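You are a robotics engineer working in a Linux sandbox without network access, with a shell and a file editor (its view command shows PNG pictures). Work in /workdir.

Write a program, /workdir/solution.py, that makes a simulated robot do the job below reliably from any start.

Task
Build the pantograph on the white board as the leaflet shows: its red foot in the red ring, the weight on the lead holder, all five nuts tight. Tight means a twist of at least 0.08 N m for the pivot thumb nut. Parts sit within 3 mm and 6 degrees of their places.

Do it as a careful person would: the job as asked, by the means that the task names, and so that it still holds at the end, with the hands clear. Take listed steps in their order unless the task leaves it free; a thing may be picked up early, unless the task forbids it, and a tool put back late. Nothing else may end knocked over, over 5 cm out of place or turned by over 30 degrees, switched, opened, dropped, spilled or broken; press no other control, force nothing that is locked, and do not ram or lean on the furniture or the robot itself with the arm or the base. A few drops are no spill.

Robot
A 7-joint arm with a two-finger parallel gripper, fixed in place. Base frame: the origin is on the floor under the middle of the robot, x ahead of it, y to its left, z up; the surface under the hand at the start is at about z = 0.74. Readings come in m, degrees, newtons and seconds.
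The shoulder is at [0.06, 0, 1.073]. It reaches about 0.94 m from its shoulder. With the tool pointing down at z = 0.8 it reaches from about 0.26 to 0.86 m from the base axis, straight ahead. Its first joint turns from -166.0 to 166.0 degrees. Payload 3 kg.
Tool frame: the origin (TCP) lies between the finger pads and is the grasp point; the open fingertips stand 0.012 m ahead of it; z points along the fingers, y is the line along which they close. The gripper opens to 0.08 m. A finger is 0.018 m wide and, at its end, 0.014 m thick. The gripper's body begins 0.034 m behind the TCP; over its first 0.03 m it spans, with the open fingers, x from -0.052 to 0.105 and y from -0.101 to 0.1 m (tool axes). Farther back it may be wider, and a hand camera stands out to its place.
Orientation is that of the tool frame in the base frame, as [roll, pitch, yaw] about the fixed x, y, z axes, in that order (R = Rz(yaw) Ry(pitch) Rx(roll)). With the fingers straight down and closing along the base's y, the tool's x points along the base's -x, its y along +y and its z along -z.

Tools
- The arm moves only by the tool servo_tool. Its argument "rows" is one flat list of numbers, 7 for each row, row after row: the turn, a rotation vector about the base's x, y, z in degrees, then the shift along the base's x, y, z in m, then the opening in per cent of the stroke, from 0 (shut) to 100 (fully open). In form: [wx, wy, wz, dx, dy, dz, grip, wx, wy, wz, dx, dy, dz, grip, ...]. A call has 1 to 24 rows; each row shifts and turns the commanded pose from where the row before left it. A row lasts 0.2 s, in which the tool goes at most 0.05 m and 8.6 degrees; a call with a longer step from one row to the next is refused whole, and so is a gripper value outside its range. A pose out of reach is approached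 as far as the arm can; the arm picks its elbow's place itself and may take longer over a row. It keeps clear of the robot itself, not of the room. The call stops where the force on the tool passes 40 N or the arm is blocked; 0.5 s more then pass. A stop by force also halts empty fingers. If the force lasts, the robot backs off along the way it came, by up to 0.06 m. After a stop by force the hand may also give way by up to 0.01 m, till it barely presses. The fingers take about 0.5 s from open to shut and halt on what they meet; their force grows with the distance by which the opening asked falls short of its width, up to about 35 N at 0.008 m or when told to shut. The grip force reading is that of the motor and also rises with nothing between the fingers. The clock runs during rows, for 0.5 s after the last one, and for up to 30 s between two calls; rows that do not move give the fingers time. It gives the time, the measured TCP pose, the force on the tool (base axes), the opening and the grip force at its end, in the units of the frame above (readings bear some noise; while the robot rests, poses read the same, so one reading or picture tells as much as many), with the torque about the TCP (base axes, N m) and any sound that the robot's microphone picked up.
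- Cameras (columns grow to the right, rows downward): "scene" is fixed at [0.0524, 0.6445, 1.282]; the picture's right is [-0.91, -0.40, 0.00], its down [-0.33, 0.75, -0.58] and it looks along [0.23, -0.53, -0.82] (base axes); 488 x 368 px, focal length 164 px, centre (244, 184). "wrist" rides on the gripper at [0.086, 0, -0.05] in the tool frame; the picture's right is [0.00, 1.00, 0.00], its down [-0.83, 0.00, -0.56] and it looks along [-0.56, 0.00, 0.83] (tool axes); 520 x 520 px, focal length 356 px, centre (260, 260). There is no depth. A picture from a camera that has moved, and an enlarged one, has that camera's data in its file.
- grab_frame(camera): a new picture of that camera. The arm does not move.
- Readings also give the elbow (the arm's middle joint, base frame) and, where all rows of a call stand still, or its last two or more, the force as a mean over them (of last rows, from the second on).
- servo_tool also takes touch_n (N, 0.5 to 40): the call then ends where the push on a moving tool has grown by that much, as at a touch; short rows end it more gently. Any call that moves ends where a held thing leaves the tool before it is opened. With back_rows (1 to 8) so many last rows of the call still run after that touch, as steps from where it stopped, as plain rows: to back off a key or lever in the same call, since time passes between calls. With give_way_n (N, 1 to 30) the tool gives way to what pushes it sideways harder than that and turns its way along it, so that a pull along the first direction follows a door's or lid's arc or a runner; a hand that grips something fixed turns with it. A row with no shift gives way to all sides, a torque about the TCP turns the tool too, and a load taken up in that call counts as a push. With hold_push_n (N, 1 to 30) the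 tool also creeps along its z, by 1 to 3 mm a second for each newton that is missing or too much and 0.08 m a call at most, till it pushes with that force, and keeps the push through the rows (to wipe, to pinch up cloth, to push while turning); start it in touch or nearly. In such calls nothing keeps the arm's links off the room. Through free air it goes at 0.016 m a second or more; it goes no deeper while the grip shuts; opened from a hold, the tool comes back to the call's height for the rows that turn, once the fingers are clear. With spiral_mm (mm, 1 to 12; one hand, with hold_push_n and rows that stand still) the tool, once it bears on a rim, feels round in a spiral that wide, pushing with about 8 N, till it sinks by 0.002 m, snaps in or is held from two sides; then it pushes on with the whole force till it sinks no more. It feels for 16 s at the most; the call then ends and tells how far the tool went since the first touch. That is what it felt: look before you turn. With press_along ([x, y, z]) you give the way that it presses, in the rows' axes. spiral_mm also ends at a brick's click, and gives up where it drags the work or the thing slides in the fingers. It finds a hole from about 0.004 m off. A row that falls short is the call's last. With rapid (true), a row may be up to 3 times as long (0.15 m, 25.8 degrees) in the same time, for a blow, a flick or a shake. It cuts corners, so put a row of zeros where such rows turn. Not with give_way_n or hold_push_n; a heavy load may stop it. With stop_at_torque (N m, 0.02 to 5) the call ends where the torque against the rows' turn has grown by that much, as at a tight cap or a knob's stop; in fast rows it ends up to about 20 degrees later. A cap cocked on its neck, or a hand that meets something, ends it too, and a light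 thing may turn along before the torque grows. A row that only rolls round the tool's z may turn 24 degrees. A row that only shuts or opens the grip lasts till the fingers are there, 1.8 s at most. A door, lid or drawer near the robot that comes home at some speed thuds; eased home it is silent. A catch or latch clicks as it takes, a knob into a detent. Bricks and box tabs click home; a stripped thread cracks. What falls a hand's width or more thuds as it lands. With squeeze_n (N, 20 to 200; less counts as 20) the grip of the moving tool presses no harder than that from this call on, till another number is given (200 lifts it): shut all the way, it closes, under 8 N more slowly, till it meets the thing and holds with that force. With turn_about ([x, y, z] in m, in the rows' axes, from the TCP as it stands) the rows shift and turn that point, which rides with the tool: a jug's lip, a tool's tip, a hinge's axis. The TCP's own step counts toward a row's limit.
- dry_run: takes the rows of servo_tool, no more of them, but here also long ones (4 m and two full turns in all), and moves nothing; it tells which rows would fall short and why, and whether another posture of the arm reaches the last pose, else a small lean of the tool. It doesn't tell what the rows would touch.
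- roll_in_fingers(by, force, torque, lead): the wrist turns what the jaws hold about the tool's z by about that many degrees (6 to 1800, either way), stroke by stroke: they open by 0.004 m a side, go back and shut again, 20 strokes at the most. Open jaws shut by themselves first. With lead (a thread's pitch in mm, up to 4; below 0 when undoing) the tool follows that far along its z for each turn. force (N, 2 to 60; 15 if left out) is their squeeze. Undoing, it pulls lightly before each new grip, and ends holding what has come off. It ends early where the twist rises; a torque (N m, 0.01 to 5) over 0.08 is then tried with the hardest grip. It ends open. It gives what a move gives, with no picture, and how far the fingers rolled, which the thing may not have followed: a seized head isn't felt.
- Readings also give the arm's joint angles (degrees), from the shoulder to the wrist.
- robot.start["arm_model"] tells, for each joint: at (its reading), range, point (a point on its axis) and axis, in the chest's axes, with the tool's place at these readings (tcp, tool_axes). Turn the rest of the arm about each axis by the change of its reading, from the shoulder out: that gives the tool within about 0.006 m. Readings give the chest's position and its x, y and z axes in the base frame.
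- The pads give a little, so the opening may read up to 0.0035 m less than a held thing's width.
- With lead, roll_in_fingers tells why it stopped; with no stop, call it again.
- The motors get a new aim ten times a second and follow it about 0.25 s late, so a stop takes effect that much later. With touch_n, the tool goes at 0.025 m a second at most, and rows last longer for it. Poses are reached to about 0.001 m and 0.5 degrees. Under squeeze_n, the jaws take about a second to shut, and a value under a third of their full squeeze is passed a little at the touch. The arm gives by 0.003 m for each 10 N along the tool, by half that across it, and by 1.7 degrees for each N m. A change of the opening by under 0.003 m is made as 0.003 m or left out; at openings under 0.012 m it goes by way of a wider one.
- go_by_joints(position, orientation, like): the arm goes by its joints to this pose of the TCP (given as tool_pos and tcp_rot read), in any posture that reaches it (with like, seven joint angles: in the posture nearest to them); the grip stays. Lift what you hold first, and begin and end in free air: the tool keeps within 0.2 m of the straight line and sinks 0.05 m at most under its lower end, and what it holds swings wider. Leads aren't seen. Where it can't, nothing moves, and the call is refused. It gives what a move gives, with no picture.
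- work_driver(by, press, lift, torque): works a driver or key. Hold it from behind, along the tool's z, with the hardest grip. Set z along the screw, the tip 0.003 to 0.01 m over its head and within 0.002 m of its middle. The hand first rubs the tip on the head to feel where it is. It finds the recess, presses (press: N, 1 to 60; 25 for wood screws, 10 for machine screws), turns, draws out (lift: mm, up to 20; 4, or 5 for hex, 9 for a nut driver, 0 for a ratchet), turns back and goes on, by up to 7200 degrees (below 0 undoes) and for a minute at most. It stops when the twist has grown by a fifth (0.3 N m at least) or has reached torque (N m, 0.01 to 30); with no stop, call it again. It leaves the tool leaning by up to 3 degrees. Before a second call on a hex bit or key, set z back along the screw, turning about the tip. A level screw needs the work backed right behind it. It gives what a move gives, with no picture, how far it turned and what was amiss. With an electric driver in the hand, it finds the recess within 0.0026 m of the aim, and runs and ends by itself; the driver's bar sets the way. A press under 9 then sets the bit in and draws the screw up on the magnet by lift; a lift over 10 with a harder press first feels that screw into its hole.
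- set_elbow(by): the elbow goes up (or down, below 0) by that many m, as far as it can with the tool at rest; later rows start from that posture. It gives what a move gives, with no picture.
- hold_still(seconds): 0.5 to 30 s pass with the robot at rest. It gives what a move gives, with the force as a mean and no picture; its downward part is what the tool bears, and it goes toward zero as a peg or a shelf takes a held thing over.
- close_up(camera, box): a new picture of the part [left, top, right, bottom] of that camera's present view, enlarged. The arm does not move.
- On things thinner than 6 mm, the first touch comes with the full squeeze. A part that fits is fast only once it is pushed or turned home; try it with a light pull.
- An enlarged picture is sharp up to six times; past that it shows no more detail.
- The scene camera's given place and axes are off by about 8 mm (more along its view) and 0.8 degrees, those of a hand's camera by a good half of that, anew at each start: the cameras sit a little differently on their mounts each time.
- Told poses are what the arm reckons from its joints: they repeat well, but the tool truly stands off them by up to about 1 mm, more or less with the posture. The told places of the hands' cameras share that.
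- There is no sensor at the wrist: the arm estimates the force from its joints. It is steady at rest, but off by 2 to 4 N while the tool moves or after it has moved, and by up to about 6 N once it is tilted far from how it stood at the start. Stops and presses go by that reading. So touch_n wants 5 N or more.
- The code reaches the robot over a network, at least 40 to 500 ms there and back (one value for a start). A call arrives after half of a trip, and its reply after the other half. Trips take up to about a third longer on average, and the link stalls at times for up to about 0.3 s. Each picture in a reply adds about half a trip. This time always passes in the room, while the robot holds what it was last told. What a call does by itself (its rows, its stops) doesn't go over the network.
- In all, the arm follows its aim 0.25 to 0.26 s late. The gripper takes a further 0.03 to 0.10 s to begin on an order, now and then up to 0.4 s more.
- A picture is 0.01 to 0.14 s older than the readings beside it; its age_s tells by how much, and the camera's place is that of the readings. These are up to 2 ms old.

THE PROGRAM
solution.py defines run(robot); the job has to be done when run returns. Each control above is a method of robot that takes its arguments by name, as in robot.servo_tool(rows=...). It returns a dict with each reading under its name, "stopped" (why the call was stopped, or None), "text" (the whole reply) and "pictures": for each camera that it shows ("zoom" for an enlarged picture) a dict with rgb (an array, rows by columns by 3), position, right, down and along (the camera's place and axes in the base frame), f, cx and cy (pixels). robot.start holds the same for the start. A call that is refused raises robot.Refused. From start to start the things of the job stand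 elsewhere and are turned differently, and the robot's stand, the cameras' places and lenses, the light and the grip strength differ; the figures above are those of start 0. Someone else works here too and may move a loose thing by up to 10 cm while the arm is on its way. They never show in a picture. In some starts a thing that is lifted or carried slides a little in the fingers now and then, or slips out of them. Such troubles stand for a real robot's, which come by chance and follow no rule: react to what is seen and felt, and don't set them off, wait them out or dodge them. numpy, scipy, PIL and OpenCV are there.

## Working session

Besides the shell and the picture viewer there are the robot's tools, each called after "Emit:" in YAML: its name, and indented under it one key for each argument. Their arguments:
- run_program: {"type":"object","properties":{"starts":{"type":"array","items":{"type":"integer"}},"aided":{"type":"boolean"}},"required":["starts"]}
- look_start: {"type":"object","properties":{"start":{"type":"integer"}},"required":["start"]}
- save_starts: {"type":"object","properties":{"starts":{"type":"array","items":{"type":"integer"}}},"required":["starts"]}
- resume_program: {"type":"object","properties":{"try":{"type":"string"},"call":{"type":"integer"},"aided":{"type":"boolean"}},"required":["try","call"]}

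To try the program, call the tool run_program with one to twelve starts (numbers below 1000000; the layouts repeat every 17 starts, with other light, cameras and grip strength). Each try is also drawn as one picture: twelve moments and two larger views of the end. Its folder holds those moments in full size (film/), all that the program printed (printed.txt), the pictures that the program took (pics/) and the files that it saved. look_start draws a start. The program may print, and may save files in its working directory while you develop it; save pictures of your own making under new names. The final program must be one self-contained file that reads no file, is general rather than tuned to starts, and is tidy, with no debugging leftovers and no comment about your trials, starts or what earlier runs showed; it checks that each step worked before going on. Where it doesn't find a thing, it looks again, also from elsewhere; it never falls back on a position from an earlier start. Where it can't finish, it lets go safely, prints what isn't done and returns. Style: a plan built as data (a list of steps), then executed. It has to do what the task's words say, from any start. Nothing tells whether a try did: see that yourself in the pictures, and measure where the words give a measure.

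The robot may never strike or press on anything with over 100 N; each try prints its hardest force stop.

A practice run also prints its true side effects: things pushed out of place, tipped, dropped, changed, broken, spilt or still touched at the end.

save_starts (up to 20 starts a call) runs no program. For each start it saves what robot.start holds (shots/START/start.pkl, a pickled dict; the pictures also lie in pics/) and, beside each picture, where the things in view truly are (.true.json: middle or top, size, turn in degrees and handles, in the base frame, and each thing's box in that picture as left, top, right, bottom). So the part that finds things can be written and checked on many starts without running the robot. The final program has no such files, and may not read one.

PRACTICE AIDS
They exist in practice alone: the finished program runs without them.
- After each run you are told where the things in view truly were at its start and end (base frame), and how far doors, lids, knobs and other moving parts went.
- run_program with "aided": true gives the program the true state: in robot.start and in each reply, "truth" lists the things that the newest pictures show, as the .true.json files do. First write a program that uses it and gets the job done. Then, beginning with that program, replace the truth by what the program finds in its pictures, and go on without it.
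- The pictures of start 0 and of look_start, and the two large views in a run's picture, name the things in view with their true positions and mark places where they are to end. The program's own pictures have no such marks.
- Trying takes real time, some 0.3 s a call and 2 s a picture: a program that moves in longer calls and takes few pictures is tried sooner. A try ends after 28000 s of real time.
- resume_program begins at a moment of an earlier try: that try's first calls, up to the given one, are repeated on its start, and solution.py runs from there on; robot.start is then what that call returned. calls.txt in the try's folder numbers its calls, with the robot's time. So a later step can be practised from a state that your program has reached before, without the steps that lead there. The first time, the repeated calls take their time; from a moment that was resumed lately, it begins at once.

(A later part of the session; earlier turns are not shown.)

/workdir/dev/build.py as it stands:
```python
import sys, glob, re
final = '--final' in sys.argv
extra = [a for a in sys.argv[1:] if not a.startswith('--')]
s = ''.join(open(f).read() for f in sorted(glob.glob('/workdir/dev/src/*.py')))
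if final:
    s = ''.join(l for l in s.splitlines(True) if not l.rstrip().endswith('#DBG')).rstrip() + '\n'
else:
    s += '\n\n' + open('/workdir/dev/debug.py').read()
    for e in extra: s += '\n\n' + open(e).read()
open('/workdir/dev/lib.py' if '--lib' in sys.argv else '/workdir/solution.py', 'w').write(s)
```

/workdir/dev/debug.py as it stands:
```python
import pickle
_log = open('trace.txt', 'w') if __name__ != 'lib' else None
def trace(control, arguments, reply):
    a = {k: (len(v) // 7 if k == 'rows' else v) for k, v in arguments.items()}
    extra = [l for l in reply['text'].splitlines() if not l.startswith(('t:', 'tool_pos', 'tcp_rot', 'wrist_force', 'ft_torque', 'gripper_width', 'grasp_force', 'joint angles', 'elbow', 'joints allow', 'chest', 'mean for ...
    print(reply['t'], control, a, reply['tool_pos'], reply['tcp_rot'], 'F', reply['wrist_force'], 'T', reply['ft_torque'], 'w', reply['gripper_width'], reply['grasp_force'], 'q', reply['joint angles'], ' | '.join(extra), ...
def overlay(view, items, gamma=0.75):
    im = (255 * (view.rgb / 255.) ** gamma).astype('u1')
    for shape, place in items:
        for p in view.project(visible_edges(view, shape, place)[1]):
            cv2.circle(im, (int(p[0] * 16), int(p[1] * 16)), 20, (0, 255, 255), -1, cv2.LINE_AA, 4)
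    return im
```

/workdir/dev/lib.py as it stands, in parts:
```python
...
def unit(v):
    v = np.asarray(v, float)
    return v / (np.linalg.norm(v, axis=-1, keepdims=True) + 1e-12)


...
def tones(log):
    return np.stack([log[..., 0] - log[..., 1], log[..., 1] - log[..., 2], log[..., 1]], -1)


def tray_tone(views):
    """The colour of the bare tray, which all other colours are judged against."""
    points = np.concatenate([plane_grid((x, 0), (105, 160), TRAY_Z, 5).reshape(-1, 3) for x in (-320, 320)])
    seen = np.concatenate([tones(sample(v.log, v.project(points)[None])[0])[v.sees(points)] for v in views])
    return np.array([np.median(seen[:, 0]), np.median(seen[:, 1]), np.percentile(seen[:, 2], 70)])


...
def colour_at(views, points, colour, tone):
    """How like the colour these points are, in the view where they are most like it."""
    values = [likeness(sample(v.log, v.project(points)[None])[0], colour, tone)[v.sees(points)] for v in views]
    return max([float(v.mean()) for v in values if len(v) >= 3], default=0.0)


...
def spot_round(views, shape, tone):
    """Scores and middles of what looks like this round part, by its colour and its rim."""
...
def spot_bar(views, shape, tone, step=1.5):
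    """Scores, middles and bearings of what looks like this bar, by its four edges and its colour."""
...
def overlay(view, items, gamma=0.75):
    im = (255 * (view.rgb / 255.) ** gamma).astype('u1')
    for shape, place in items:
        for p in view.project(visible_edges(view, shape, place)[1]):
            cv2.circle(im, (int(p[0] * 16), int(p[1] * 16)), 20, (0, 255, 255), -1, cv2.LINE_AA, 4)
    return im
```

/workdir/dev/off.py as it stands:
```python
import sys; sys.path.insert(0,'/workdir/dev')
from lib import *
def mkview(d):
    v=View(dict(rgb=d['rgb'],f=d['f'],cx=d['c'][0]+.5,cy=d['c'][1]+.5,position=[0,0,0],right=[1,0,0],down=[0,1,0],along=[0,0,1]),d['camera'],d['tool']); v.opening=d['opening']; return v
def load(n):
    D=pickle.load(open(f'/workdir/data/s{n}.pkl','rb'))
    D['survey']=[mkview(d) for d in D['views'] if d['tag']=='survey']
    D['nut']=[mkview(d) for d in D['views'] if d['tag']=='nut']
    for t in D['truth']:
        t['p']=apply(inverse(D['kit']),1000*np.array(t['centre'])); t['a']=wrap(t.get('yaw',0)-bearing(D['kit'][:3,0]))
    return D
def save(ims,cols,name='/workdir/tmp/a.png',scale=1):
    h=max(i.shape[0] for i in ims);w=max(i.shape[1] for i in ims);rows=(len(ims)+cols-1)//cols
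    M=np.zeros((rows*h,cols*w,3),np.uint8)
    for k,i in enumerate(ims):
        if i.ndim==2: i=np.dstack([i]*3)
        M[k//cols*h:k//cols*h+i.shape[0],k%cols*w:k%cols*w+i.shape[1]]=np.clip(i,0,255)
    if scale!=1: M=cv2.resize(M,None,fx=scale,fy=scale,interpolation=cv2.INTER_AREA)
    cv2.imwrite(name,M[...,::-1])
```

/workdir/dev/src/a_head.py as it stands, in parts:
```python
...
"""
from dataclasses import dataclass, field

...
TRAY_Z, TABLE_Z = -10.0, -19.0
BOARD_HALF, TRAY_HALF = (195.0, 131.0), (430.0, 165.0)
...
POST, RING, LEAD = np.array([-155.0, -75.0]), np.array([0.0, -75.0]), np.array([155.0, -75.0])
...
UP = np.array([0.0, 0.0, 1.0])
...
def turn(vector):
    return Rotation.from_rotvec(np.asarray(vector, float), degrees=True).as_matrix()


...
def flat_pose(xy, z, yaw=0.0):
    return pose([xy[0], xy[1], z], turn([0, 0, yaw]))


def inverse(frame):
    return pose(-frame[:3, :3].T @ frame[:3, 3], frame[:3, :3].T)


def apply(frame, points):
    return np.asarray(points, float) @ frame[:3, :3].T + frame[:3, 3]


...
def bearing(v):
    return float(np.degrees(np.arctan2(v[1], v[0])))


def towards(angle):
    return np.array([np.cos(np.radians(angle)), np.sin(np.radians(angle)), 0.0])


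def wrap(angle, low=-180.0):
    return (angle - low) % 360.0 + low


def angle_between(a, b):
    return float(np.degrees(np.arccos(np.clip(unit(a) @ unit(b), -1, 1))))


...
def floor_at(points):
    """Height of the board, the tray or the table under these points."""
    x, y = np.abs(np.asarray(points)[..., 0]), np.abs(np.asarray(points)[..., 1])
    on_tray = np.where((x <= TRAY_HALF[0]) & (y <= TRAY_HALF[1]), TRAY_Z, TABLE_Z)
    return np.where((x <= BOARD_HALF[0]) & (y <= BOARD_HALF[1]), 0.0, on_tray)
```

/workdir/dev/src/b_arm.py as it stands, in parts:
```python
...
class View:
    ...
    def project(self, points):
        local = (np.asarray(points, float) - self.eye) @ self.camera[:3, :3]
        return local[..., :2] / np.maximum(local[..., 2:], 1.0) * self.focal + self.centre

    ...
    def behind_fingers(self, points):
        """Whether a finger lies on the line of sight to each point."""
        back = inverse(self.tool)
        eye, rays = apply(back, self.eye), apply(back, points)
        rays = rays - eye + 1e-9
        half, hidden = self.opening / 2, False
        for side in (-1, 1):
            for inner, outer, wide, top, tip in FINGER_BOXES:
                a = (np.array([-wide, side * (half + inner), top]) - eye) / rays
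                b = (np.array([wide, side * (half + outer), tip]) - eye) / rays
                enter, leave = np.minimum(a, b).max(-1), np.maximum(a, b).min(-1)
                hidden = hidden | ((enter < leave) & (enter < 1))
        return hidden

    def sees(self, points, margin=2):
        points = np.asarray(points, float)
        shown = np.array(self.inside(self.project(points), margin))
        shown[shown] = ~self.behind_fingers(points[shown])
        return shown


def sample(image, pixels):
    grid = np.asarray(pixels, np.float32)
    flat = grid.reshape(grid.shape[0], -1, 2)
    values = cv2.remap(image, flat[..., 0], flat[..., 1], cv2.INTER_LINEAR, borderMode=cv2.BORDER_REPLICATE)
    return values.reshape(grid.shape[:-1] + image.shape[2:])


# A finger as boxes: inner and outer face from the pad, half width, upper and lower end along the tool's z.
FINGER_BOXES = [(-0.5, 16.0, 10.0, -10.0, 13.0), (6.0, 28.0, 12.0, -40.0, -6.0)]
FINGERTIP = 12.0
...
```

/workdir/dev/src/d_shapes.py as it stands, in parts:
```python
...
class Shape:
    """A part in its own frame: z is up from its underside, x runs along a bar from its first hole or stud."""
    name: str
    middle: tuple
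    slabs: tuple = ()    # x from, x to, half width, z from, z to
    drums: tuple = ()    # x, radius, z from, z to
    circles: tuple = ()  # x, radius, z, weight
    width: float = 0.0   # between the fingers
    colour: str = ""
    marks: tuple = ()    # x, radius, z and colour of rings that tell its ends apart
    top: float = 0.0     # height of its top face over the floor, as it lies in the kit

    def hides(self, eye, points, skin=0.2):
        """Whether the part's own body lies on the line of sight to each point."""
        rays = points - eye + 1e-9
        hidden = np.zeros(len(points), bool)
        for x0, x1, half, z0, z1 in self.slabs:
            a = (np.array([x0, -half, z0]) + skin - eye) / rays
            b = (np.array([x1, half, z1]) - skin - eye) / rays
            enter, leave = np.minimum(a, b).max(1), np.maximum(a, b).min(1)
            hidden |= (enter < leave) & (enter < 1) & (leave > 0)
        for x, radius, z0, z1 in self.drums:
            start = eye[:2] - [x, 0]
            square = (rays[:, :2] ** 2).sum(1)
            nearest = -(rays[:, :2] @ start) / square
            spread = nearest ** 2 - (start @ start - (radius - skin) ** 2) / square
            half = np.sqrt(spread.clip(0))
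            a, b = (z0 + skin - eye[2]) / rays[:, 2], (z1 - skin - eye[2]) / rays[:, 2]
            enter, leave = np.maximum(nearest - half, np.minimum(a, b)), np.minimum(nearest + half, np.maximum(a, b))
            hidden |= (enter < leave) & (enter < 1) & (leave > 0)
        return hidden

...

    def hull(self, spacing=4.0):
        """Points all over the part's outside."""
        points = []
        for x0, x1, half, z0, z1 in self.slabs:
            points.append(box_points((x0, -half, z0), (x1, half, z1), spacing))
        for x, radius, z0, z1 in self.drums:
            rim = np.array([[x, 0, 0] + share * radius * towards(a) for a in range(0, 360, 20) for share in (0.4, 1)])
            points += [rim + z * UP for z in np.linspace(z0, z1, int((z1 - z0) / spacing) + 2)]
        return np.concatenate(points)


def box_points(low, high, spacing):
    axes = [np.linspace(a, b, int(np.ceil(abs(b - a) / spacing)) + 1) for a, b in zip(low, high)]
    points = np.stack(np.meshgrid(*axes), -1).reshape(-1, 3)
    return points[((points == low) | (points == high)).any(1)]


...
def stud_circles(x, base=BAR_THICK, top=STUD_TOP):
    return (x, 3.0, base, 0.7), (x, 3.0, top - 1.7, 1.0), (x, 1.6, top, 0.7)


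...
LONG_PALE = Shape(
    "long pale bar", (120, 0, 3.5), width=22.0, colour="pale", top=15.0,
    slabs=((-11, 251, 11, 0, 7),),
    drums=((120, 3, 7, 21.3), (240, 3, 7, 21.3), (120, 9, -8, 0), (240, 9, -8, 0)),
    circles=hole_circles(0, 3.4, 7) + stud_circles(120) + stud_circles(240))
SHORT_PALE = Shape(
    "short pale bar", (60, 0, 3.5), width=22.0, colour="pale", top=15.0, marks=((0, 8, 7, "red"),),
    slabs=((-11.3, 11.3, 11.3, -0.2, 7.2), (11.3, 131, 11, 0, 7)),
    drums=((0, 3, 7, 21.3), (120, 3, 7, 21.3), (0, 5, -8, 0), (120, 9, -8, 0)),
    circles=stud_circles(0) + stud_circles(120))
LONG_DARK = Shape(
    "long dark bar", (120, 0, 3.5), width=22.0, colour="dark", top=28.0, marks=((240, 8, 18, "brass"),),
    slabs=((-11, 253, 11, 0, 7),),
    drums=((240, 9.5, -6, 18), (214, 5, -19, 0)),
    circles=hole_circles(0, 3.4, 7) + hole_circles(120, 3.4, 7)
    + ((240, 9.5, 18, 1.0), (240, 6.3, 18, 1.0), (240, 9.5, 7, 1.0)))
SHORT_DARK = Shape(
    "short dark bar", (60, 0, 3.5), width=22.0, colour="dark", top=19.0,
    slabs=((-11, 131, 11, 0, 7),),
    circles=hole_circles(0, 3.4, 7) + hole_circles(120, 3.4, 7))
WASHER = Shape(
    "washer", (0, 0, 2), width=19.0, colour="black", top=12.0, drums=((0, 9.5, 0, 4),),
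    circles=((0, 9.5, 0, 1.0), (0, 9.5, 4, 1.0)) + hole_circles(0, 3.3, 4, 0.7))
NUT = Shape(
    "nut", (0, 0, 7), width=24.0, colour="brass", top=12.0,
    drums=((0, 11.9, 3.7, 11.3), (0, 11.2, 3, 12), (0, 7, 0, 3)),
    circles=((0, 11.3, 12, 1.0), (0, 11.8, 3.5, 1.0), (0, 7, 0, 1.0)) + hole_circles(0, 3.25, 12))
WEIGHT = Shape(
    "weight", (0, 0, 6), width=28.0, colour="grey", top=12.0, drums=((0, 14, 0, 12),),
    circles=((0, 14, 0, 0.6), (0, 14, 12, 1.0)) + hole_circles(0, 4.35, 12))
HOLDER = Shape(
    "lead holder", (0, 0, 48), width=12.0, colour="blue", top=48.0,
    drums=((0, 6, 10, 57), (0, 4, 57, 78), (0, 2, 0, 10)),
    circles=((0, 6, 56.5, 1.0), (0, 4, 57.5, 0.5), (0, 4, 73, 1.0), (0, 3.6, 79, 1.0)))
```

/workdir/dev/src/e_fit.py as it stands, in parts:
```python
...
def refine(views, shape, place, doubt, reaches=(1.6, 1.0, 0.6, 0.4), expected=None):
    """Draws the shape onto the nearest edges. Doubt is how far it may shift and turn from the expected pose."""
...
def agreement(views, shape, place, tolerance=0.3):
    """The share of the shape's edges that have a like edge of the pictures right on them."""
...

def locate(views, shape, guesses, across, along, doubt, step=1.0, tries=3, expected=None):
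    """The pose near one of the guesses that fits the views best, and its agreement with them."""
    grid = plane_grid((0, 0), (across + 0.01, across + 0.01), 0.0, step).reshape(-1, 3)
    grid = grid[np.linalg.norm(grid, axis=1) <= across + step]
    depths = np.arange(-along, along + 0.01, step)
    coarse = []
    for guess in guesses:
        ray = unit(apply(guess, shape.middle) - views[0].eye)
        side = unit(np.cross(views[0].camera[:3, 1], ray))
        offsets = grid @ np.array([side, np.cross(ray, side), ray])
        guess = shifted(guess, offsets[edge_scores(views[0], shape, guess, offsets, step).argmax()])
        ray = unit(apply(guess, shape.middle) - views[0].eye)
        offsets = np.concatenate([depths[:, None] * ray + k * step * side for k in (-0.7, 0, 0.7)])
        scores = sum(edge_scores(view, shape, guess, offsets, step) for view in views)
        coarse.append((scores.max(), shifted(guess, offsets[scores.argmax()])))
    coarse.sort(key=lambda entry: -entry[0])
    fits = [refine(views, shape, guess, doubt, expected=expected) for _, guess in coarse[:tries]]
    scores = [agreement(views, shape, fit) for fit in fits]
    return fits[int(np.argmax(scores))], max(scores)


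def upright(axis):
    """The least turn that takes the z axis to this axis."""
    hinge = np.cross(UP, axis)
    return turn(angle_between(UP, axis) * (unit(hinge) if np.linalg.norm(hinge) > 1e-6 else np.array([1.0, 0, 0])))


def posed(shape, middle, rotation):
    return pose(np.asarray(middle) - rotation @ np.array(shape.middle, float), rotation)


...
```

```bash
cd /workdir && cat > dev/src/g_bench.py <<'E'
# ---------------------------------------------------------------------------------------------
# What lies where, and how much room it leaves
# ---------------------------------------------------------------------------------------------

STOCK = {LONG_DARK: 1, LONG_PALE: 1, SHORT_DARK: 1, SHORT_PALE: 1, HOLDER: 1, WEIGHT: 1, WASHER: 4, NUT: 5}
LEAST_SCORE = {"pale": 0.6, "dark": 0.6, "blue": 0.3, "grey": 0.95, "black": 0.7, "brass": 0.5}

# What is fixed to the kit's tray and board: middle, half size and top.
STAND = np.array([-315.0, 110.0])
PEGS = [np.array([-385.0, y]) for y in (-105, -45, 15, 75)]
PEG_SHOULDER = -2.0
FIXTURES = [((-250, -95), (20, 5), -2), ((250, -80), (20, 5), 11), ((250, 75), (20, 5), 11),
            ((315, -25), (20, 5), 2), ((315, -95), (20, 5), 2), ((-201, 0), (6, 18), 0), ((201, 0), (6, 18), 0),
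            (STAND, (12, 12), 23), (POST, (9, 9), 8), (POST, (2.5, 2.5), 20), (RING, (8, 8), 4),
            *[(peg, (3, 3), 3) for peg in PEGS]]
WRIST_BOXES = [((-27, -101, -100), (27, 101, -34)), ((-52, -22, -100), (0, 22, -46)),
               ((0, -25, -100), (112, 25, -47)), ((-55, -55, -260), (55, 55, -100))]


def hand_boxes(opening):
    half = opening / 2
    fingers = [((-wide, half + inner, top), (wide, half + outer, tip)) for inner, outer, wide, top, tip in FINGER_BOXES]
    others = [((low[0], -high[1], low[2]), (high[0], -low[1], high[2])) for low, high in fingers]
    return np.array(fingers + others + WRIST_BOXES, float)


def corners_of(boxes):
    picks = np.array([[i, j, k] for i in (0, 1) for j in (0, 1) for k in (0, 1)], bool)
    return np.where(picks, boxes[:, None, 1], boxes[:, None, 0])


def fixed_points():
    points = [box_points((x - a, y - b, TRAY_Z), (x + a, y + b, top), 4.0) for (x, y), (a, b), top in FIXTURES]
    for (a, b), z in ((BOARD_HALF, 0.0), (TRAY_HALF, TRAY_Z)):
        points += [np.linspace((s * a, -b, z), (s * a, b, z), 60) for s in (-1, 1)]
        points += [np.linspace((-a, s * b, z), (a, s * b, z), 150) for s in (-1, 1)]
    return np.concatenate(points)


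def room_behind(points):
    """Distance to the space behind the tray, which is left to the leaflet and whatever else lies there."""
    x, y, z = np.moveaxis(points, -1, 0)
    leaflet = np.max([0.9 * (176 + 0.5 * (z - TABLE_Z) - y), z - 260, x - 290, -380 - x], 0)
    return np.minimum(leaflet, np.maximum(174 - y, z - 25))


def room(frame, boxes, obstacles):
    """For each box that rides on the frame, its distance to the floor or the nearest obstacle."""
    corners = apply(frame, corners_of(boxes))
    free = np.minimum(corners[..., 2] - floor_at(corners), room_behind(corners)).min(1)
    local = apply(inverse(frame), obstacles)
    local = local[((local > boxes[:, 0].min(0) - 30) & (local < boxes[:, 1].max(0) + 30)).all(1)]
    outside = np.maximum(np.maximum(boxes[:, None, 0] - local, local - boxes[:, None, 1]), 0)
    return np.minimum(free, np.sqrt((outside ** 2).sum(-1).min(1, initial=900.0)))


@dataclass(eq=False)
class Part:
    shape: Shape
    place: np.ndarray
    fitted: bool = False

    @property
    def middle(self):
        return apply(self.place, self.shape.middle)

    @property
    def tilt(self):
        return angle_between(self.place[:3, 2], UP)

    def covers(self, point, margin):
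        """Whether the point lies over or under the part."""
        outline = apply(self.place, self.shape.hull())
        return np.linalg.norm(outline[:, :2] - point[:2], axis=1).min() < margin


def resting_height(shape, xy):
    """Height of a round part's underside where it stands upright."""
    if shape is WASHER and min(np.linalg.norm(xy - peg) for peg in PEGS) < 4:
        return PEG_SHOULDER
    return float(floor_at(xy))


def fit_bar(views, shape, middle, yaw, tone, tilts=((0, 0), (0, -4), (0, 4))):
    """The pose of a bar that lies about there, either way round, and its agreement with the views."""
    fits = []
    for way in (yaw, yaw + 180) if shape is not SHORT_DARK else (yaw,):
        guesses = [posed(shape, middle, turn([0, 0, way]) @ turn([0, pitch, 0]) @ turn([roll, 0, 0]))
                   for roll, pitch in tilts]
        place, score = locate(views, shape, guesses, 5, 22, [8, 8, 8, 10, 8, 3], step=2.0, tries=2)
        ends = agreement(views, replace(shape, plain=False), place)
        marks = sum(colour_at(views, apply(place, ring(x, radius, z)), colour, tone)
                    for x, radius, z, colour in shape.marks)
        fits.append((score + ends + marks, score, place))
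    _, score, place = max(fits, key=lambda fit: fit[0])
    return place, score


class Bench:
    """The parts as last seen."""

    def __init__(self):
        self.parts, self.tone, self.fixed = [], None, fixed_points()

    def loose(self, shape):
        return [part for part in self.parts if part.shape is shape and not part.fitted]

    def missing(self, shape):
        return STOCK[shape] - sum(part.shape is shape for part in self.parts)

    def obstacles(self, without=None):
        return np.concatenate([self.fixed] + [apply(p.place, p.shape.hull()) for p in self.parts if p is not without])

    def explained(self, shape, middle):
        """Whether something known accounts for what was spotted there."""
        if shape.slabs:
            return any(p.shape.slabs and p.shape.colour == shape.colour
                       and all(p.covers(point, 6) for point in middle) for p in self.parts)
        return (np.linalg.norm(middle[:2] - POST) < 12 or room_behind(middle) < -5
                or any(np.linalg.norm((p.middle - middle)[:2]) < 11 for p in self.parts if not p.shape.slabs)
                or any(np.linalg.norm((apply(p.place, (240, 0, 12)) - middle)[:2]) < 20
                       for p in self.parts if p.shape is LONG_DARK))

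    def take_stock(self, views, shapes=STOCK):
        """Forgets the loose parts of these shapes that the views should show, and notes those that they do."""
        self.parts = [p for p in self.parts if p.fitted or p.shape not in shapes
                      or not any(view.sees(apply(p.place, p.shape.hull(20.0)), 12).all() for view in views)]
        for shape in shapes:
            if not self.missing(shape):
                continue
            for score, middle, yaw in (spot_bar if shape.slabs else spot_round)(views, shape, self.tone):
                if score < LEAST_SCORE[shape.colour] or not self.missing(shape):
                    break
                if shape.slabs:
                    if not self.explained(shape, middle + np.outer((-40, 0, 40), towards(yaw))):
                        place, score = fit_bar(views, shape, middle - 3.5 * UP, yaw, self.tone)
                        if score > 0.3:
                            self.parts.append(Part(shape, place))
                elif not self.explained(shape, middle):
                    self.parts.append(Part(shape, flat_pose(middle, resting_height(shape, middle[:2]))))


E
python3 - <<'E'
p='/workdir/dev/src/a_head.py'; s=open(p).read()
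s=s.replace('from dataclasses import dataclass, field','from dataclasses import dataclass, replace\nfrom functools import lru_cache')
open(p,'w').write(s)
p='/workdir/dev/src/b_arm.py'; s=open(p).read()
s=s.replace('''                a = (np.array([-wide, side * (half + inner), top]) - eye) / rays
                b = (np.array([wide, side * (half + outer), tip]) - eye) / rays
''','''                a = (np.array([-wide - 1, side * (half + inner - 0.5), top]) - eye) / rays
                b = (np.array([wide + 1, side * (half + outer + 2), tip + 1]) - eye) / rays
''')
s=s.replace('FINGER_BOXES = [(-0.5, 16.0, 10.0, -10.0, 13.0), (6.0, 28.0, 12.0, -40.0, -6.0)]','FINGER_BOXES = [(0.0, 14.0, 9.0, -10.0, 12.0), (5.0, 27.0, 11.0, -40.0, -6.0)]')
open(p,'w').write(s)
p='/workdir/dev/src/d_shapes.py'; s=open(p).read()
s=s.replace('''as it lies in the kit
''','''as it lies in the kit
    plain: bool = True   # whether the straight edges count
''')
s=s.replace('''        for x0, x1, half, z0, z1 in self.slabs:
            for z in (z0, z1):''','''        for x0, x1, half, z0, z1 in self.slabs if self.plain else ():
            for z in (z0, z1):''')
s=s.replace('''    def hull(self, spacing=4.0):''','''    def boxes(self):
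        return np.array([((x0, -half, z0), (x1, half, z1)) for x0, x1, half, z0, z1 in self.slabs]
                        + [((x - r, -r, z0), (x + r, r, z1)) for x, r, z0, z1 in self.drums], float)

    @lru_cache(maxsize=None)
    def hull(self, spacing=4.0):''')
s=s.replace('''            rim = np.array([[x, 0, 0] + share * radius * towards(a) for a in range(0, 360, 20) for share in (0.4, 1)])
            points += [rim + z * UP for z in np.linspace(z0, z1, int((z1 - z0) / spacing) + 2)]
''','''            points += [ring(x, share * radius, z) for share in (0.4, 1)
                       for z in np.linspace(z0, z1, int((z1 - z0) / spacing) + 2)]
''')
s=s.replace('''def box_points(''','''def ring(x, radius, z):
    return np.array([x, 0, z]) + radius * np.array([towards(angle) for angle in range(0, 360, 20)])


def box_points(''')
open(p,'w').write(s)
p='/workdir/dev/src/e_fit.py'; s=open(p).read()
s=s.replace('''    fits = [refine(views, shape, guess, doubt, expected=expected) for _, guess in coarse[:tries]]''','''    reaches = [reach for reach in (4.0, 2.5, 1.6, 1.0, 0.6, 0.4) if reach <= 2 * step]
    fits = [refine(views, shape, guess, doubt, reaches, expected) for _, guess in coarse[:tries]]''')
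s=s.replace('''def locate(views, shape, guesses, across, along, doubt, step=1.0, tries=3, expected=None):
    """The pose near one of the guesses that fits the views best, and its agreement with them."""
''','''def locate(views, shape, guesses, across, along, doubt, step=1.0, tries=3, expected=None):
    """The pose near one of the guesses that fits the views best, and its agreement with them."""
    outline = apply(guesses[0], shape.hull(20.0))
    views = sorted(views, key=lambda view: -round(view.sees(outline).mean(), 1))
''')
open(p,'w').write(s)
E
python3 dev/build.py --lib
cat > tmp/t5.py <<'E'
import sys,time; sys.path.insert(0,'/workdir/dev')
from off import *
names={'long pale bar':LONG_PALE,'short pale bar':SHORT_PALE,'long dark bar':LONG_DARK,'short dark bar':SHORT_DARK,'nylon washer':WASHER,'pivot thumb nut':NUT,'ring weight':WEIGHT,'lead holder':HOLDER}
for n in map(int,sys.argv[1:]):
    D=load(n); V=D['survey']; b=Bench(); b.tone=tray_tone(V)
    t0=time.time(); b.take_stock(V); out=f'{n} {time.time()-t0:.0f}s'
    for nm,sh in names.items():
        for t in [t for t in D['truth'] if t['name']==nm]:
            c=b.loose(sh)
            if not c: out+=f' MISSING {nm}'; continue
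            p=min(c,key=lambda p:np.linalg.norm((p.middle-t['p'])[:2])); d=(p.middle-t['p'])
            if sh.slabs: out+=f' | {d.round(1)} {wrap(bearing(p.place[:3,0])-t["a"]):.1f} t{p.tilt:.1f}/{t["tilt"]}'
            elif np.linalg.norm(d[:2])>4: out+=f' [{nm} {d.round(0)}]'
    print(out)
E
python3 tmp/t5.py $(seq 34 42) > tmp/o1 2>&1 & python3 tmp/t5.py $(seq 43 50) > tmp/o2 2>&1; wait; cat tmp/o1 tmp/o2
```

```text
34 13s | [ 0.2 -0.4 -5.2] -0.0 t1.8/0 | [ 0.1 -0.9 -4.5] 0.1 t1.0/0 | [-0.2 -1.7  3.3] 0.0 t0.4/0 | [-0.8 -1.1 -1.3] -0.1 t0.8/0
35 11s | [ 0.6  0.8 -5. ] -0.3 t2.0/0 | [ 0.4 -0.5 -4.2] 0.1 t0.6/0 | [ 0.  -0.8  3.6] -0.1 t2.4/0 | [ 0.1  0.1 -0.5] -0.1 t1.3/0
36 12s | [-0.3 -1.8 -1.8] -0.2 t1.9/0 | [-0.  -0.4 -3.3] 0.3 t1.1/0 | [-0.6 -0.8  2.1] -0.2 t1.1/0 | [-0.5 -0.2  0.1] -0.3 t5.9/0
37 11s | [ 0.3 -0.9 -5.9] 0.5 t6.3/0 | [ 0.5 -1.5 -5.8] -0.3 t1.4/0 | [-0.6  1.   3.2] -0.2 t1.3/0 | [ 0.2 -0.5 -1. ] -0.1 t0.5/0
38 12s | [ 2.1  1.3 -7.8] -179.5 t10.8/0 | [ 0.9  1.4 -3.4] -0.5 t3.1/0 | [ 0.2 -0.2  3.5] -0.6 t2.9/0 | [ 0.2 -0.   0.5] -0.2 t0.2/0 MISSING lead holder
39 12s | [ 0.8  1.6 -5.4] -0.1 t2.4/0 | [ 0.6 -0.1 -2.3] -0.1 t0.7/0 | [-0.4 -0.8  3.9] -0.1 t1.1/0 | [0.5 0.5 0.5] -0.1 t3.5/0
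40 12s | [ 0.2  0.8 -4.9] -0.0 t0.7/0 | [ 0.6 -0.8 -1.8] -0.2 t4.5/4 | [-0.8  1.   4.9] 0.5 t1.2/0 | [-0.3  0.2  1.4] -0.1 t3.9/0 [pivot thumb nut [2. 4. 1.]]
41 11s | [-0.2 -0.2 -3.5] -0.3 t1.2/0 | [ 0.4 -1.2 -2.9] -0.0 t0.8/0 | [-0.  -0.9  2.9] -0.2 t1.1/0 | [ 0.1 -0.4 -2.6] -0.0 t3.3/0
42 9s | [-0.2  0.1 -3.1] 0.3 t2.4/0 | [-0.5 -0.5 -2. ] 0.0 t1.4/0 | [-0.5 -0.7  4.3] -0.1 t3.1/0 | [ 0.   0.7 -0.2] -0.1 t0.9/0
43 13s | [ 1.  -0.2 -4.8] -0.3 t2.0/0 | [ 1.4 -0.9 -3.2] -0.1 t0.2/0 | [ 0.4 -1.   3.8] -0.1 t2.3/0 | [ 0.4 -0.9  0.6] -0.1 t0.6/0
44 12s | [ 1.7  0.4 -5.3] 0.1 t1.0/0 | [ 1.   0.9 -2.5] 0.3 t1.4/0 | [ 0.1 -1.3  4.4] -0.1 t1.3/0 | [ 0.2 -1.   1.2] -0.2 t0.6/0 [pivot thumb nut [-2. 65.  5.]] [pivot thumb nut [-1. -4.  1.]]
45 12s | [-1.2  0.1 -5.4] 0.3 t1.1/0 | [-1.4 -1.  -3.2] 0.4 t1.0/0 | [-0.9  0.5  5.4] 0.2 t1.8/0 | [-0.3  2.5  0.9] 0.3 t3.8/0
46 12s | [ 0.3  0.1 -4.8] -0.1 t2.3/0 | [ 0.3 -0.6 -1.6] 0.2 t3.0/4 | [ 0.  -0.2  3.5] -0.2 t1.6/0 | [0.2 0.6 0.6] -0.1 t3.1/0 [pivot thumb nut [85.  2. -4.]]
47 11s | [-0.3 -0.5 -6.3] 0.0 t2.1/0 | [-0.7 -0.8 -4.5] -0.1 t0.7/0 | [-0.9 -0.7  3.9] -0.2 t2.3/0 | [-0.8 -0.4  0.9] -0.1 t0.1/0
48 12s | [ 0.6  0.3 -6. ] -179.6 t10.3/0 | [ 0.1 -0.9 -3.6] -0.6 t1.0/0 | [-0.4 -0.5  3.4] -0.1 t2.4/0 | [-0.5 -0.4  0.1] 0.1 t0.6/0
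49 12s | [-0.6  0.3 -4.5] -0.1 t0.9/0 | [-1.2 -0.9 -4.6] 0.8 t2.4/2 | [-0.3 -0.8  3.6] -0.0 t1.2/0 | [-0.1 -0.1 -0.2] -0.1 t0.8/0
50 12s | [ 1.8  0.3 -8.5] -179.5 t9.7/0 | [ 0.7 -0.2 -3.2] -0.3 t3.9/4 | [ 0.4 -0.9  4.3] 0.0 t1.8/0 | [ 0.3 -0.8  0.1] 0.0 t1.3/0
```

```bash
cd /workdir && sed -i 's/\[8, 8, 8, 10, 8, 3\]/[8, 8, 8, 1, 3, 3]/' dev/src/g_bench.py && python3 dev/build.py --lib && cat > tmp/t6.py <<'E'
import sys,time; sys.path.insert(0,'/workdir/dev')
from off import *
ims=[]
for n in (44,46):
    D=load(n); V=D['survey']; tone=tray_tone(V)
    print(n,[(round(s,2),*p[:2].astype(int).tolist()) for s,p,y in spot_round(V,NUT,tone)])
    print([t['p'][:2].round().tolist() for t in D['truth'] if 'nut' in t['name']])
for n in (38,48,50):
    D=load(n); V=D['survey']; tone=tray_tone(V)
    s,m,y=spot_bar(V,LONG_PALE,tone)[0]
    for way in (y,y+180):
        g=[posed(LONG_PALE,m-3.5*UP,turn([0,0,way])@turn([0,p,0])) for p in (0,-4,4)]
        P,sc=locate(V,LONG_PALE,g,5,22,[8,8,8,1,3,3],step=2.0,tries=2)
        print(n,round(way),round(sc,2),round(agreement(V,replace(LONG_PALE,plain=False),P),2),apply(P,LONG_PALE.middle).round(1),round(angle_between(P[:3,2],UP),1))
        if n==38:
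            for v in V[:2]: ims.append(overlay(v,[(LONG_PALE,P)]))
save(ims,2)
E
python3 tmp/t6.py
```

```text
44 [(1.8, 372, -108), (1.68, 375, -59), (1.62, 341, 80), (1.51, 372, 148), (1.36, -151, -73), (1.11, 250, 142), (0.89, 386, 189), (0.78, -385, 74), (0.76, -385, -104), (0.76, 298, 116), (0.76, 274, 230), (0.74, 369, -174)]
[[371.0, -106.0], [374.0, -173.0], [375.0, -58.0], [341.0, 83.0], [373.0, 152.0]]
46 [(1.89, 360, 59), (1.75, 395, 113), (1.74, 290, 42), (1.43, -155, -75), (1.18, 245, 130), (0.81, -385, -46), (0.81, 364, -173), (0.77, -385, -104), (0.76, 327, 101), (0.75, 281, -175), (0.71, -384, 14), (0.7, -333, -181)]
[[396.0, 114.0], [279.0, -175.0], [289.0, 43.0], [365.0, -176.0], [359.0, 60.0]]
38 90 0.66 0.54 [-249.3   -0.8    0.6] 1.2
38 270 0.64 0.53 [-2.493e+02 -3.000e-01  2.000e-01] 2.7
48 90 0.66 0.6 [-249.8    0.7    0.9] 0.2
48 270 0.61 0.51 [-250.1    0.7    1.9] 0.7
50 90 0.72 0.73 [-250.     0.8    1.2] 0.4
50 270 0.66 0.6 [-250.     0.9    1.2] 0.7
```

```bash
cd /workdir && cat > tmp/t6.py <<'E'
import sys,time; sys.path.insert(0,'/workdir/dev')
from off import *
ims=[]
for n in range(34,51):
    D=load(n); V=D['survey']; tone=tray_tone(V)
    t=[t for t in D['truth'] if t['name']=='long pale bar'][0]
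    P=posed(LONG_PALE,t['p']*[1,1,0]+1.5*UP,turn([0,0,t['a']]))
    out=str(n)
    for x,z in ((0,7),(0,18),(240,7),(240,18)):
        pts=apply(P,ring(x,1.5,z))
        v=max([v for v in V if v.sees(pts).all()],key=lambda v:unit(v.eye-pts[0])[2])
        c=tones(sample(v.log,v.project(pts)[None])[0])-tone
        out+=f' {np.median(c,0).round(2)}'
        if z==7:
            u=v.project(pts).mean(0).astype(int); ims.append(cv2.resize(cv2.getRectSubPix(v.rgb,(50,50),(float(u[0]),float(u[1]))),None,fx=3,fy=3,interpolation=cv2.INTER_CUBIC))
    print(out)
save(ims,8)
E
python3 tmp/t6.py
```

```text
34 [ 0.22  0.3  -1.59] [ 0.06  0.09 -0.4 ] [ 0.1  0.1 -0.5] [-0.09 -0.21 -0.51]
35 [ 0.1   0.2  -1.22] [ 0.   -0.01  0.1 ] [ 0.09  0.16 -0.46] [-0.09 -0.19 -0.48]
36 [ 0.16  0.32 -1.82] [ 0.06  0.13 -0.63] [ 0.08  0.1  -0.53] [-0.11 -0.23 -0.46]
37 [ 0.14  0.26 -1.02] [0.03 0.07 0.06] [ 0.01 -0.06 -0.35] [-0.13 -0.26 -0.07]
38 [ 0.11  0.14 -1.24] [ 0.07  0.1  -0.64] [ 0.07  0.08 -0.54] [-0.03 -0.11 -0.54]
39 [ 0.18  0.29 -1.53] [ 0.09  0.12 -1.04] [ 0.11  0.19 -0.49] [-0.09 -0.18 -0.54]
40 [ 0.17  0.12 -1.76] [ 0.18  0.2  -0.72] [ 0.11  0.17 -0.57] [-0.09 -0.19 -0.54]
41 [ 0.09  0.11 -1.05] [ 0.03  0.04 -0.79] [ 0.13  0.21 -0.59] [-0.08 -0.2  -0.6 ]
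42 [ 0.1   0.26 -1.35] [0.04 0.05 0.09] [ 0.05  0.05 -0.42] [-0.12 -0.24 -0.08]
43 [ 0.1   0.2  -1.41] [ 0.22  0.42 -1.5 ] [ 0.04  0.   -0.6 ] [-0.16 -0.3   0.24]
44 [ 0.25  0.01 -2.17] [ 0.19  0.34 -1.71] [ 0.11  0.15 -0.58] [-0.06 -0.15 -0.67]
45 [ 0.22  0.28 -1.45] [ 0.   -0.01  0.21] [-0.02 -0.11 -0.37] [-0.16 -0.27  0.31]
46 [ 0.21  0.43 -1.66] [ 0.08  0.11 -0.5 ] [ 0.1   0.16 -0.61] [-0.08 -0.19 -0.5 ]
47 [ 0.16  0.19 -1.76] [ 0.   -0.01 -0.02] [ 0.09  0.13 -0.57] [-0.11 -0.22 -0.32]
48 [ 0.24  0.3  -1.7 ] [ 0.03  0.03 -0.21] [ 0.09  0.07 -0.48] [-0.12 -0.21 -0.19]
49 [ 0.22  0.23 -1.62] [0.02 0.02 0.1 ] [ 0.1   0.12 -0.63] [-0.08 -0.18 -0.41]
50 [ 0.15  0.41 -1.55] [ 0.09  0.21 -0.66] [ 0.08  0.11 -0.57] [-0.08 -0.16 -0.41]
```

```bash
cd /workdir && python3 - <<'E'
p='/workdir/dev/src/d_shapes.py'; s=open(p).read()
s=s.replace('width=22.0, colour="pale", top=15.0,\n','width=22.0, colour="pale", top=15.0, marks=((240, 1.5, 18, "grey"),),\n')
s=s.replace('''    plain: bool = True   # whether the straight edges count
''','''    grip: float = 0.0    # how far ahead of the TCP its middle is held
''').replace(' if self.plain else ():',':')
s=s.replace('"long pale bar", (120, 0, 3.5), width=22.0,','"long pale bar", (120, 0, 3.5), width=22.0, grip=2.5,')
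s=s.replace('"short pale bar", (60, 0, 3.5), width=22.0,','"short pale bar", (60, 0, 3.5), width=22.0, grip=2.5,')
s=s.replace('"long dark bar", (120, 0, 3.5), width=22.0,','"long dark bar", (120, 0, 3.5), width=22.0, grip=3.5,')
s=s.replace('"short dark bar", (60, 0, 3.5), width=22.0,','"short dark bar", (60, 0, 3.5), width=22.0, grip=3.5,')
s=s.replace('width=19.0,','width=19.0, grip=7.5,').replace('width=24.0,','width=24.0, grip=6.5,').replace('width=28.0,','width=28.0, grip=7.5,').replace('width=12.0,','width=12.0, grip=6.0,')
s=s.rstrip()+'''

# What the parts go onto. Each stands on the board's plane, and its middle is the point to look at.
POST_SEAT = Shape(
    "post", (0, 0, 12), drums=((0, 12, 0, 2), (0, 9, 2, 8), (0, 3, 8, 18.3)),
    circles=((0, 12, 2, 1.0), (0, 9, 8, 1.0)) + stud_circles(0, 8, 20))
RING_SEAT = Shape(
    "ring", (0, 0, 4), drums=((0, 8.5, 0, 4),), circles=((0, 8.5, 0, 0.7), (0, 8.5, 4, 1.0), (0, 5.6, 4, 1.0)))
BARE_STUD = Shape("stud", (0, 0, 24), drums=((0, 3, 15, 29.3),), circles=stud_circles(0, 15, 31))
WASHER_STUD = Shape(
    "stud with its washer", (0, 0, 24), drums=((0, 9.5, 15, 19), (0, 3, 19, 29.3)),
    circles=((0, 9.5, 19, 0.4), (0, 9.5, 15, 0.4)) + stud_circles(0, 19, 31))
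STUD_TIP = Shape("stud in its hole", (0, 0, 28), drums=((0, 3, 26, 29.3),), circles=stud_circles(0, 26, 31))
POST_TIP = Shape("post in its hole", (0, 0, 17), drums=((0, 3, 15, 18.3),), circles=stud_circles(0, 15, 20))
SLEEVE = Shape(
    "sleeve", (0, 0, 35), drums=((0, 9.5, 26, 37),), circles=((0, 9.5, 37, 1.0), (0, 6.3, 37, 1.0), (0, 9.5, 26, 0.7)))
HOLDER_TOP = Shape(
    "lead holder's top", (0, 0, 70), drums=((0, 6, 37, 57), (0, 4, 57, 78)), circles=HOLDER.circles)


'''
open(p,'w').write(s)
p='/workdir/dev/src/g_bench.py'; s=open(p).read()
s=s.replace('''        ends = agreement(views, replace(shape, plain=False), place)
''','').replace('score + ends + marks','score + marks')
a=s.index('    def explained'); 
s=s[:a]+'''    def explained(self, views, shape, middle, yaw):
        """Whether something known accounts for what was spotted there."""
        if shape.slabs:
            return any(p.shape.slabs and p.shape.colour == shape.colour
                       and all(p.covers(middle + s * towards(yaw), 6) for s in (-40, 0, 40)) for p in self.parts)
        eye = max((view.eye for view in views), key=lambda eye: unit(eye - middle)[2])
        known = [(p.shape, inverse(p.place)) for p in self.parts] + [(POST_SEAT, flat_pose(-POST, 0))]
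        return room_behind(middle) < -5 or any(
            other.hides(apply(back, eye), apply(back, [middle + 0.1 * (middle - eye)]), -2.0)[0]
            for other, back in known)

    def take_stock(self, views, shapes=STOCK):
        """Forgets the loose parts of these shapes that the views should show, and notes those that they do."""
        self.parts = [p for p in self.parts if p.fitted or p.shape not in shapes
                      or not any(view.sees(apply(p.place, p.shape.hull(20.0)), 12).all() for view in views)]
        for shape in shapes:
            wanted = STOCK[shape] - sum(p.fitted and p.shape is shape for p in self.parts)
            spotted = (spot_bar if shape.slabs else spot_round)(views, shape, self.tone) if wanted else []
            for score, middle, yaw in spotted:
                if not wanted or score < LEAST_SCORE[shape.colour] or self.explained(views, shape, middle, yaw):
                    continue
                if shape.slabs:
                    place, fit = fit_bar(views, shape, middle - 3.5 * UP, yaw, self.tone)
                    if fit > 0.35:
                        self.parts.append(Part(shape, place, score))
                        wanted -= 1
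                else:
                    self.parts.append(Part(shape, flat_pose(middle, resting_height(shape, middle[:2])), score))


'''
s=s.replace('''    place: np.ndarray
    fitted''','''    place: np.ndarray
    score: float = 1.0
    fitted''')
s=s.replace('''    def missing(self, shape):
        return STOCK[shape] - sum(part.shape is shape for part in self.parts)

''','')
s=s.replace('"black": 0.7','"black": 1.0').replace('"grey": 0.95','"grey": 1.0')
open(p,'w').write(s)
p='/workdir/dev/src/a_head.py'; s=open(p).read()
s=s.replace('dataclass, replace','dataclass')
open(p,'w').write(s)
p='/workdir/tmp/t5.py'; s=open(p).read()
s=s.replace("    print(out)","""    print(out,'EXTRA',[(p.shape.name,round(p.score,2),*p.middle[:2].astype(int).tolist()) for p in b.parts if min(np.linalg.norm((p.middle-t['p'])[:2]) for t in D['truth'] if names.get(t['name']) is p.shape)>8])""")
s=s.replace("""if sh.slabs: out+=f' | {d.round(1)} {wrap(bearing(p.place[:3,0])-t["a"]):.1f} t{p.tilt:.1f}/{t["tilt"]}'""","""if sh.slabs: out+=f' | {np.linalg.norm(d[:2]):.1f} {wrap(bearing(p.place[:3,0])-t["a"]):.1f} t{p.tilt:.1f}/{t["tilt"]}'""")
open(p,'w').write(s)
E
python3 dev/build.py --lib
python3 tmp/t5.py $(seq 34 42) > tmp/o1 2>&1 & python3 tmp/t5.py $(seq 43 50) > tmp/o2 2>&1; wait; cat tmp/o1 tmp/o2
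```

```text
34 13s | 0.5 0.0 t0.8/0 | 0.9 0.0 t0.5/0 | 1.7 0.0 t0.4/0 | 1.3 -0.1 t0.5/0 EXTRA []
35 12s | 0.9 -0.3 t1.0/0 | 0.7 0.1 t0.5/0 | 0.8 -0.1 t0.9/0 | 0.2 -0.1 t0.2/0 EXTRA []
36 13s | 1.9 -0.2 t0.8/0 | 0.4 0.3 t0.8/0 | 1.0 -0.2 t0.9/0 | 0.8 -0.3 t1.0/0 EXTRA [('nut', 0.73, 331, 100)]
37 12s | 1.3 0.2 t1.2/0 | 1.5 -0.3 t0.5/0 | 1.2 -0.2 t0.6/0 | 0.5 -0.1 t0.3/0 EXTRA []
38 14s | 1.2 -0.3 t1.2/0 | 1.6 -0.4 t1.0/0 | 0.2 -0.6 t1.6/0 | 0.4 -0.2 t0.8/0 MISSING lead holder EXTRA []
39 13s | 1.7 -0.0 t1.1/0 | 0.6 -0.1 t0.3/0 | 0.9 -0.1 t0.6/0 | 0.7 0.1 t0.2/0 EXTRA [('nut', 0.82, 336, 101)]
40 13s | 0.8 0.0 t0.6/0 | 1.1 -0.2 t4.4/4 | 1.3 0.5 t0.7/0 | 0.5 -0.2 t0.6/0 [pivot thumb nut [2. 4. 1.]] EXTRA []
41 11s | 0.3 -0.3 t0.7/0 | 1.3 -0.2 t0.3/0 | 0.9 -0.1 t0.8/0 | 0.5 -0.1 t1.4/0 EXTRA []
42 9s | 0.3 0.2 t0.6/0 | 0.7 0.0 t1.5/0 | 0.9 -0.1 t0.6/0 | 0.7 -0.2 t0.8/0 EXTRA []
43 13s | 0.8 -0.4 t0.8/0 | 1.7 -0.1 t0.2/0 | 1.0 -0.1 t1.3/0 | 1.0 -0.1 t0.3/0 EXTRA []
44 13s | 1.6 0.1 t0.7/0 | 1.3 0.3 t0.7/0 | 1.4 -0.1 t0.9/0 | 1.0 -0.2 t0.3/0 [pivot thumb nut [-5. -1. -4.]] [pivot thumb nut [-1. -4.  1.]] EXTRA []
45 12s | 1.3 0.3 t0.8/0 | 1.7 0.4 t0.9/0 | 1.0 0.3 t0.7/0 | 2.5 0.4 t1.4/0 EXTRA []
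46 13s | 0.2 -0.1 t0.9/0 | 0.7 0.3 t2.3/4 | 0.2 -0.2 t0.9/0 | 0.6 -0.1 t0.6/0 EXTRA [('nut', 0.76, 327, 101)]
47 13s | 0.7 -0.0 t0.5/0 | 1.1 -0.1 t0.7/0 | 1.2 -0.2 t1.4/0 | 0.9 -0.1 t0.2/0 EXTRA []
48 13s | 0.4 -0.1 t0.2/0 | 0.9 -0.6 t0.8/0 | 0.6 -0.1 t0.6/0 | 0.7 0.1 t0.5/0 EXTRA []
49 13s | 0.6 -0.1 t0.6/0 | 1.5 0.7 t1.8/2 | 0.9 -0.0 t0.7/0 | 0.3 -0.1 t0.4/0 EXTRA []
50 12s | 0.3 -0.0 t0.4/0 | 0.7 -0.3 t3.9/4 | 1.0 0.1 t0.7/0 | 0.8 0.0 t0.6/0 EXTRA []
```

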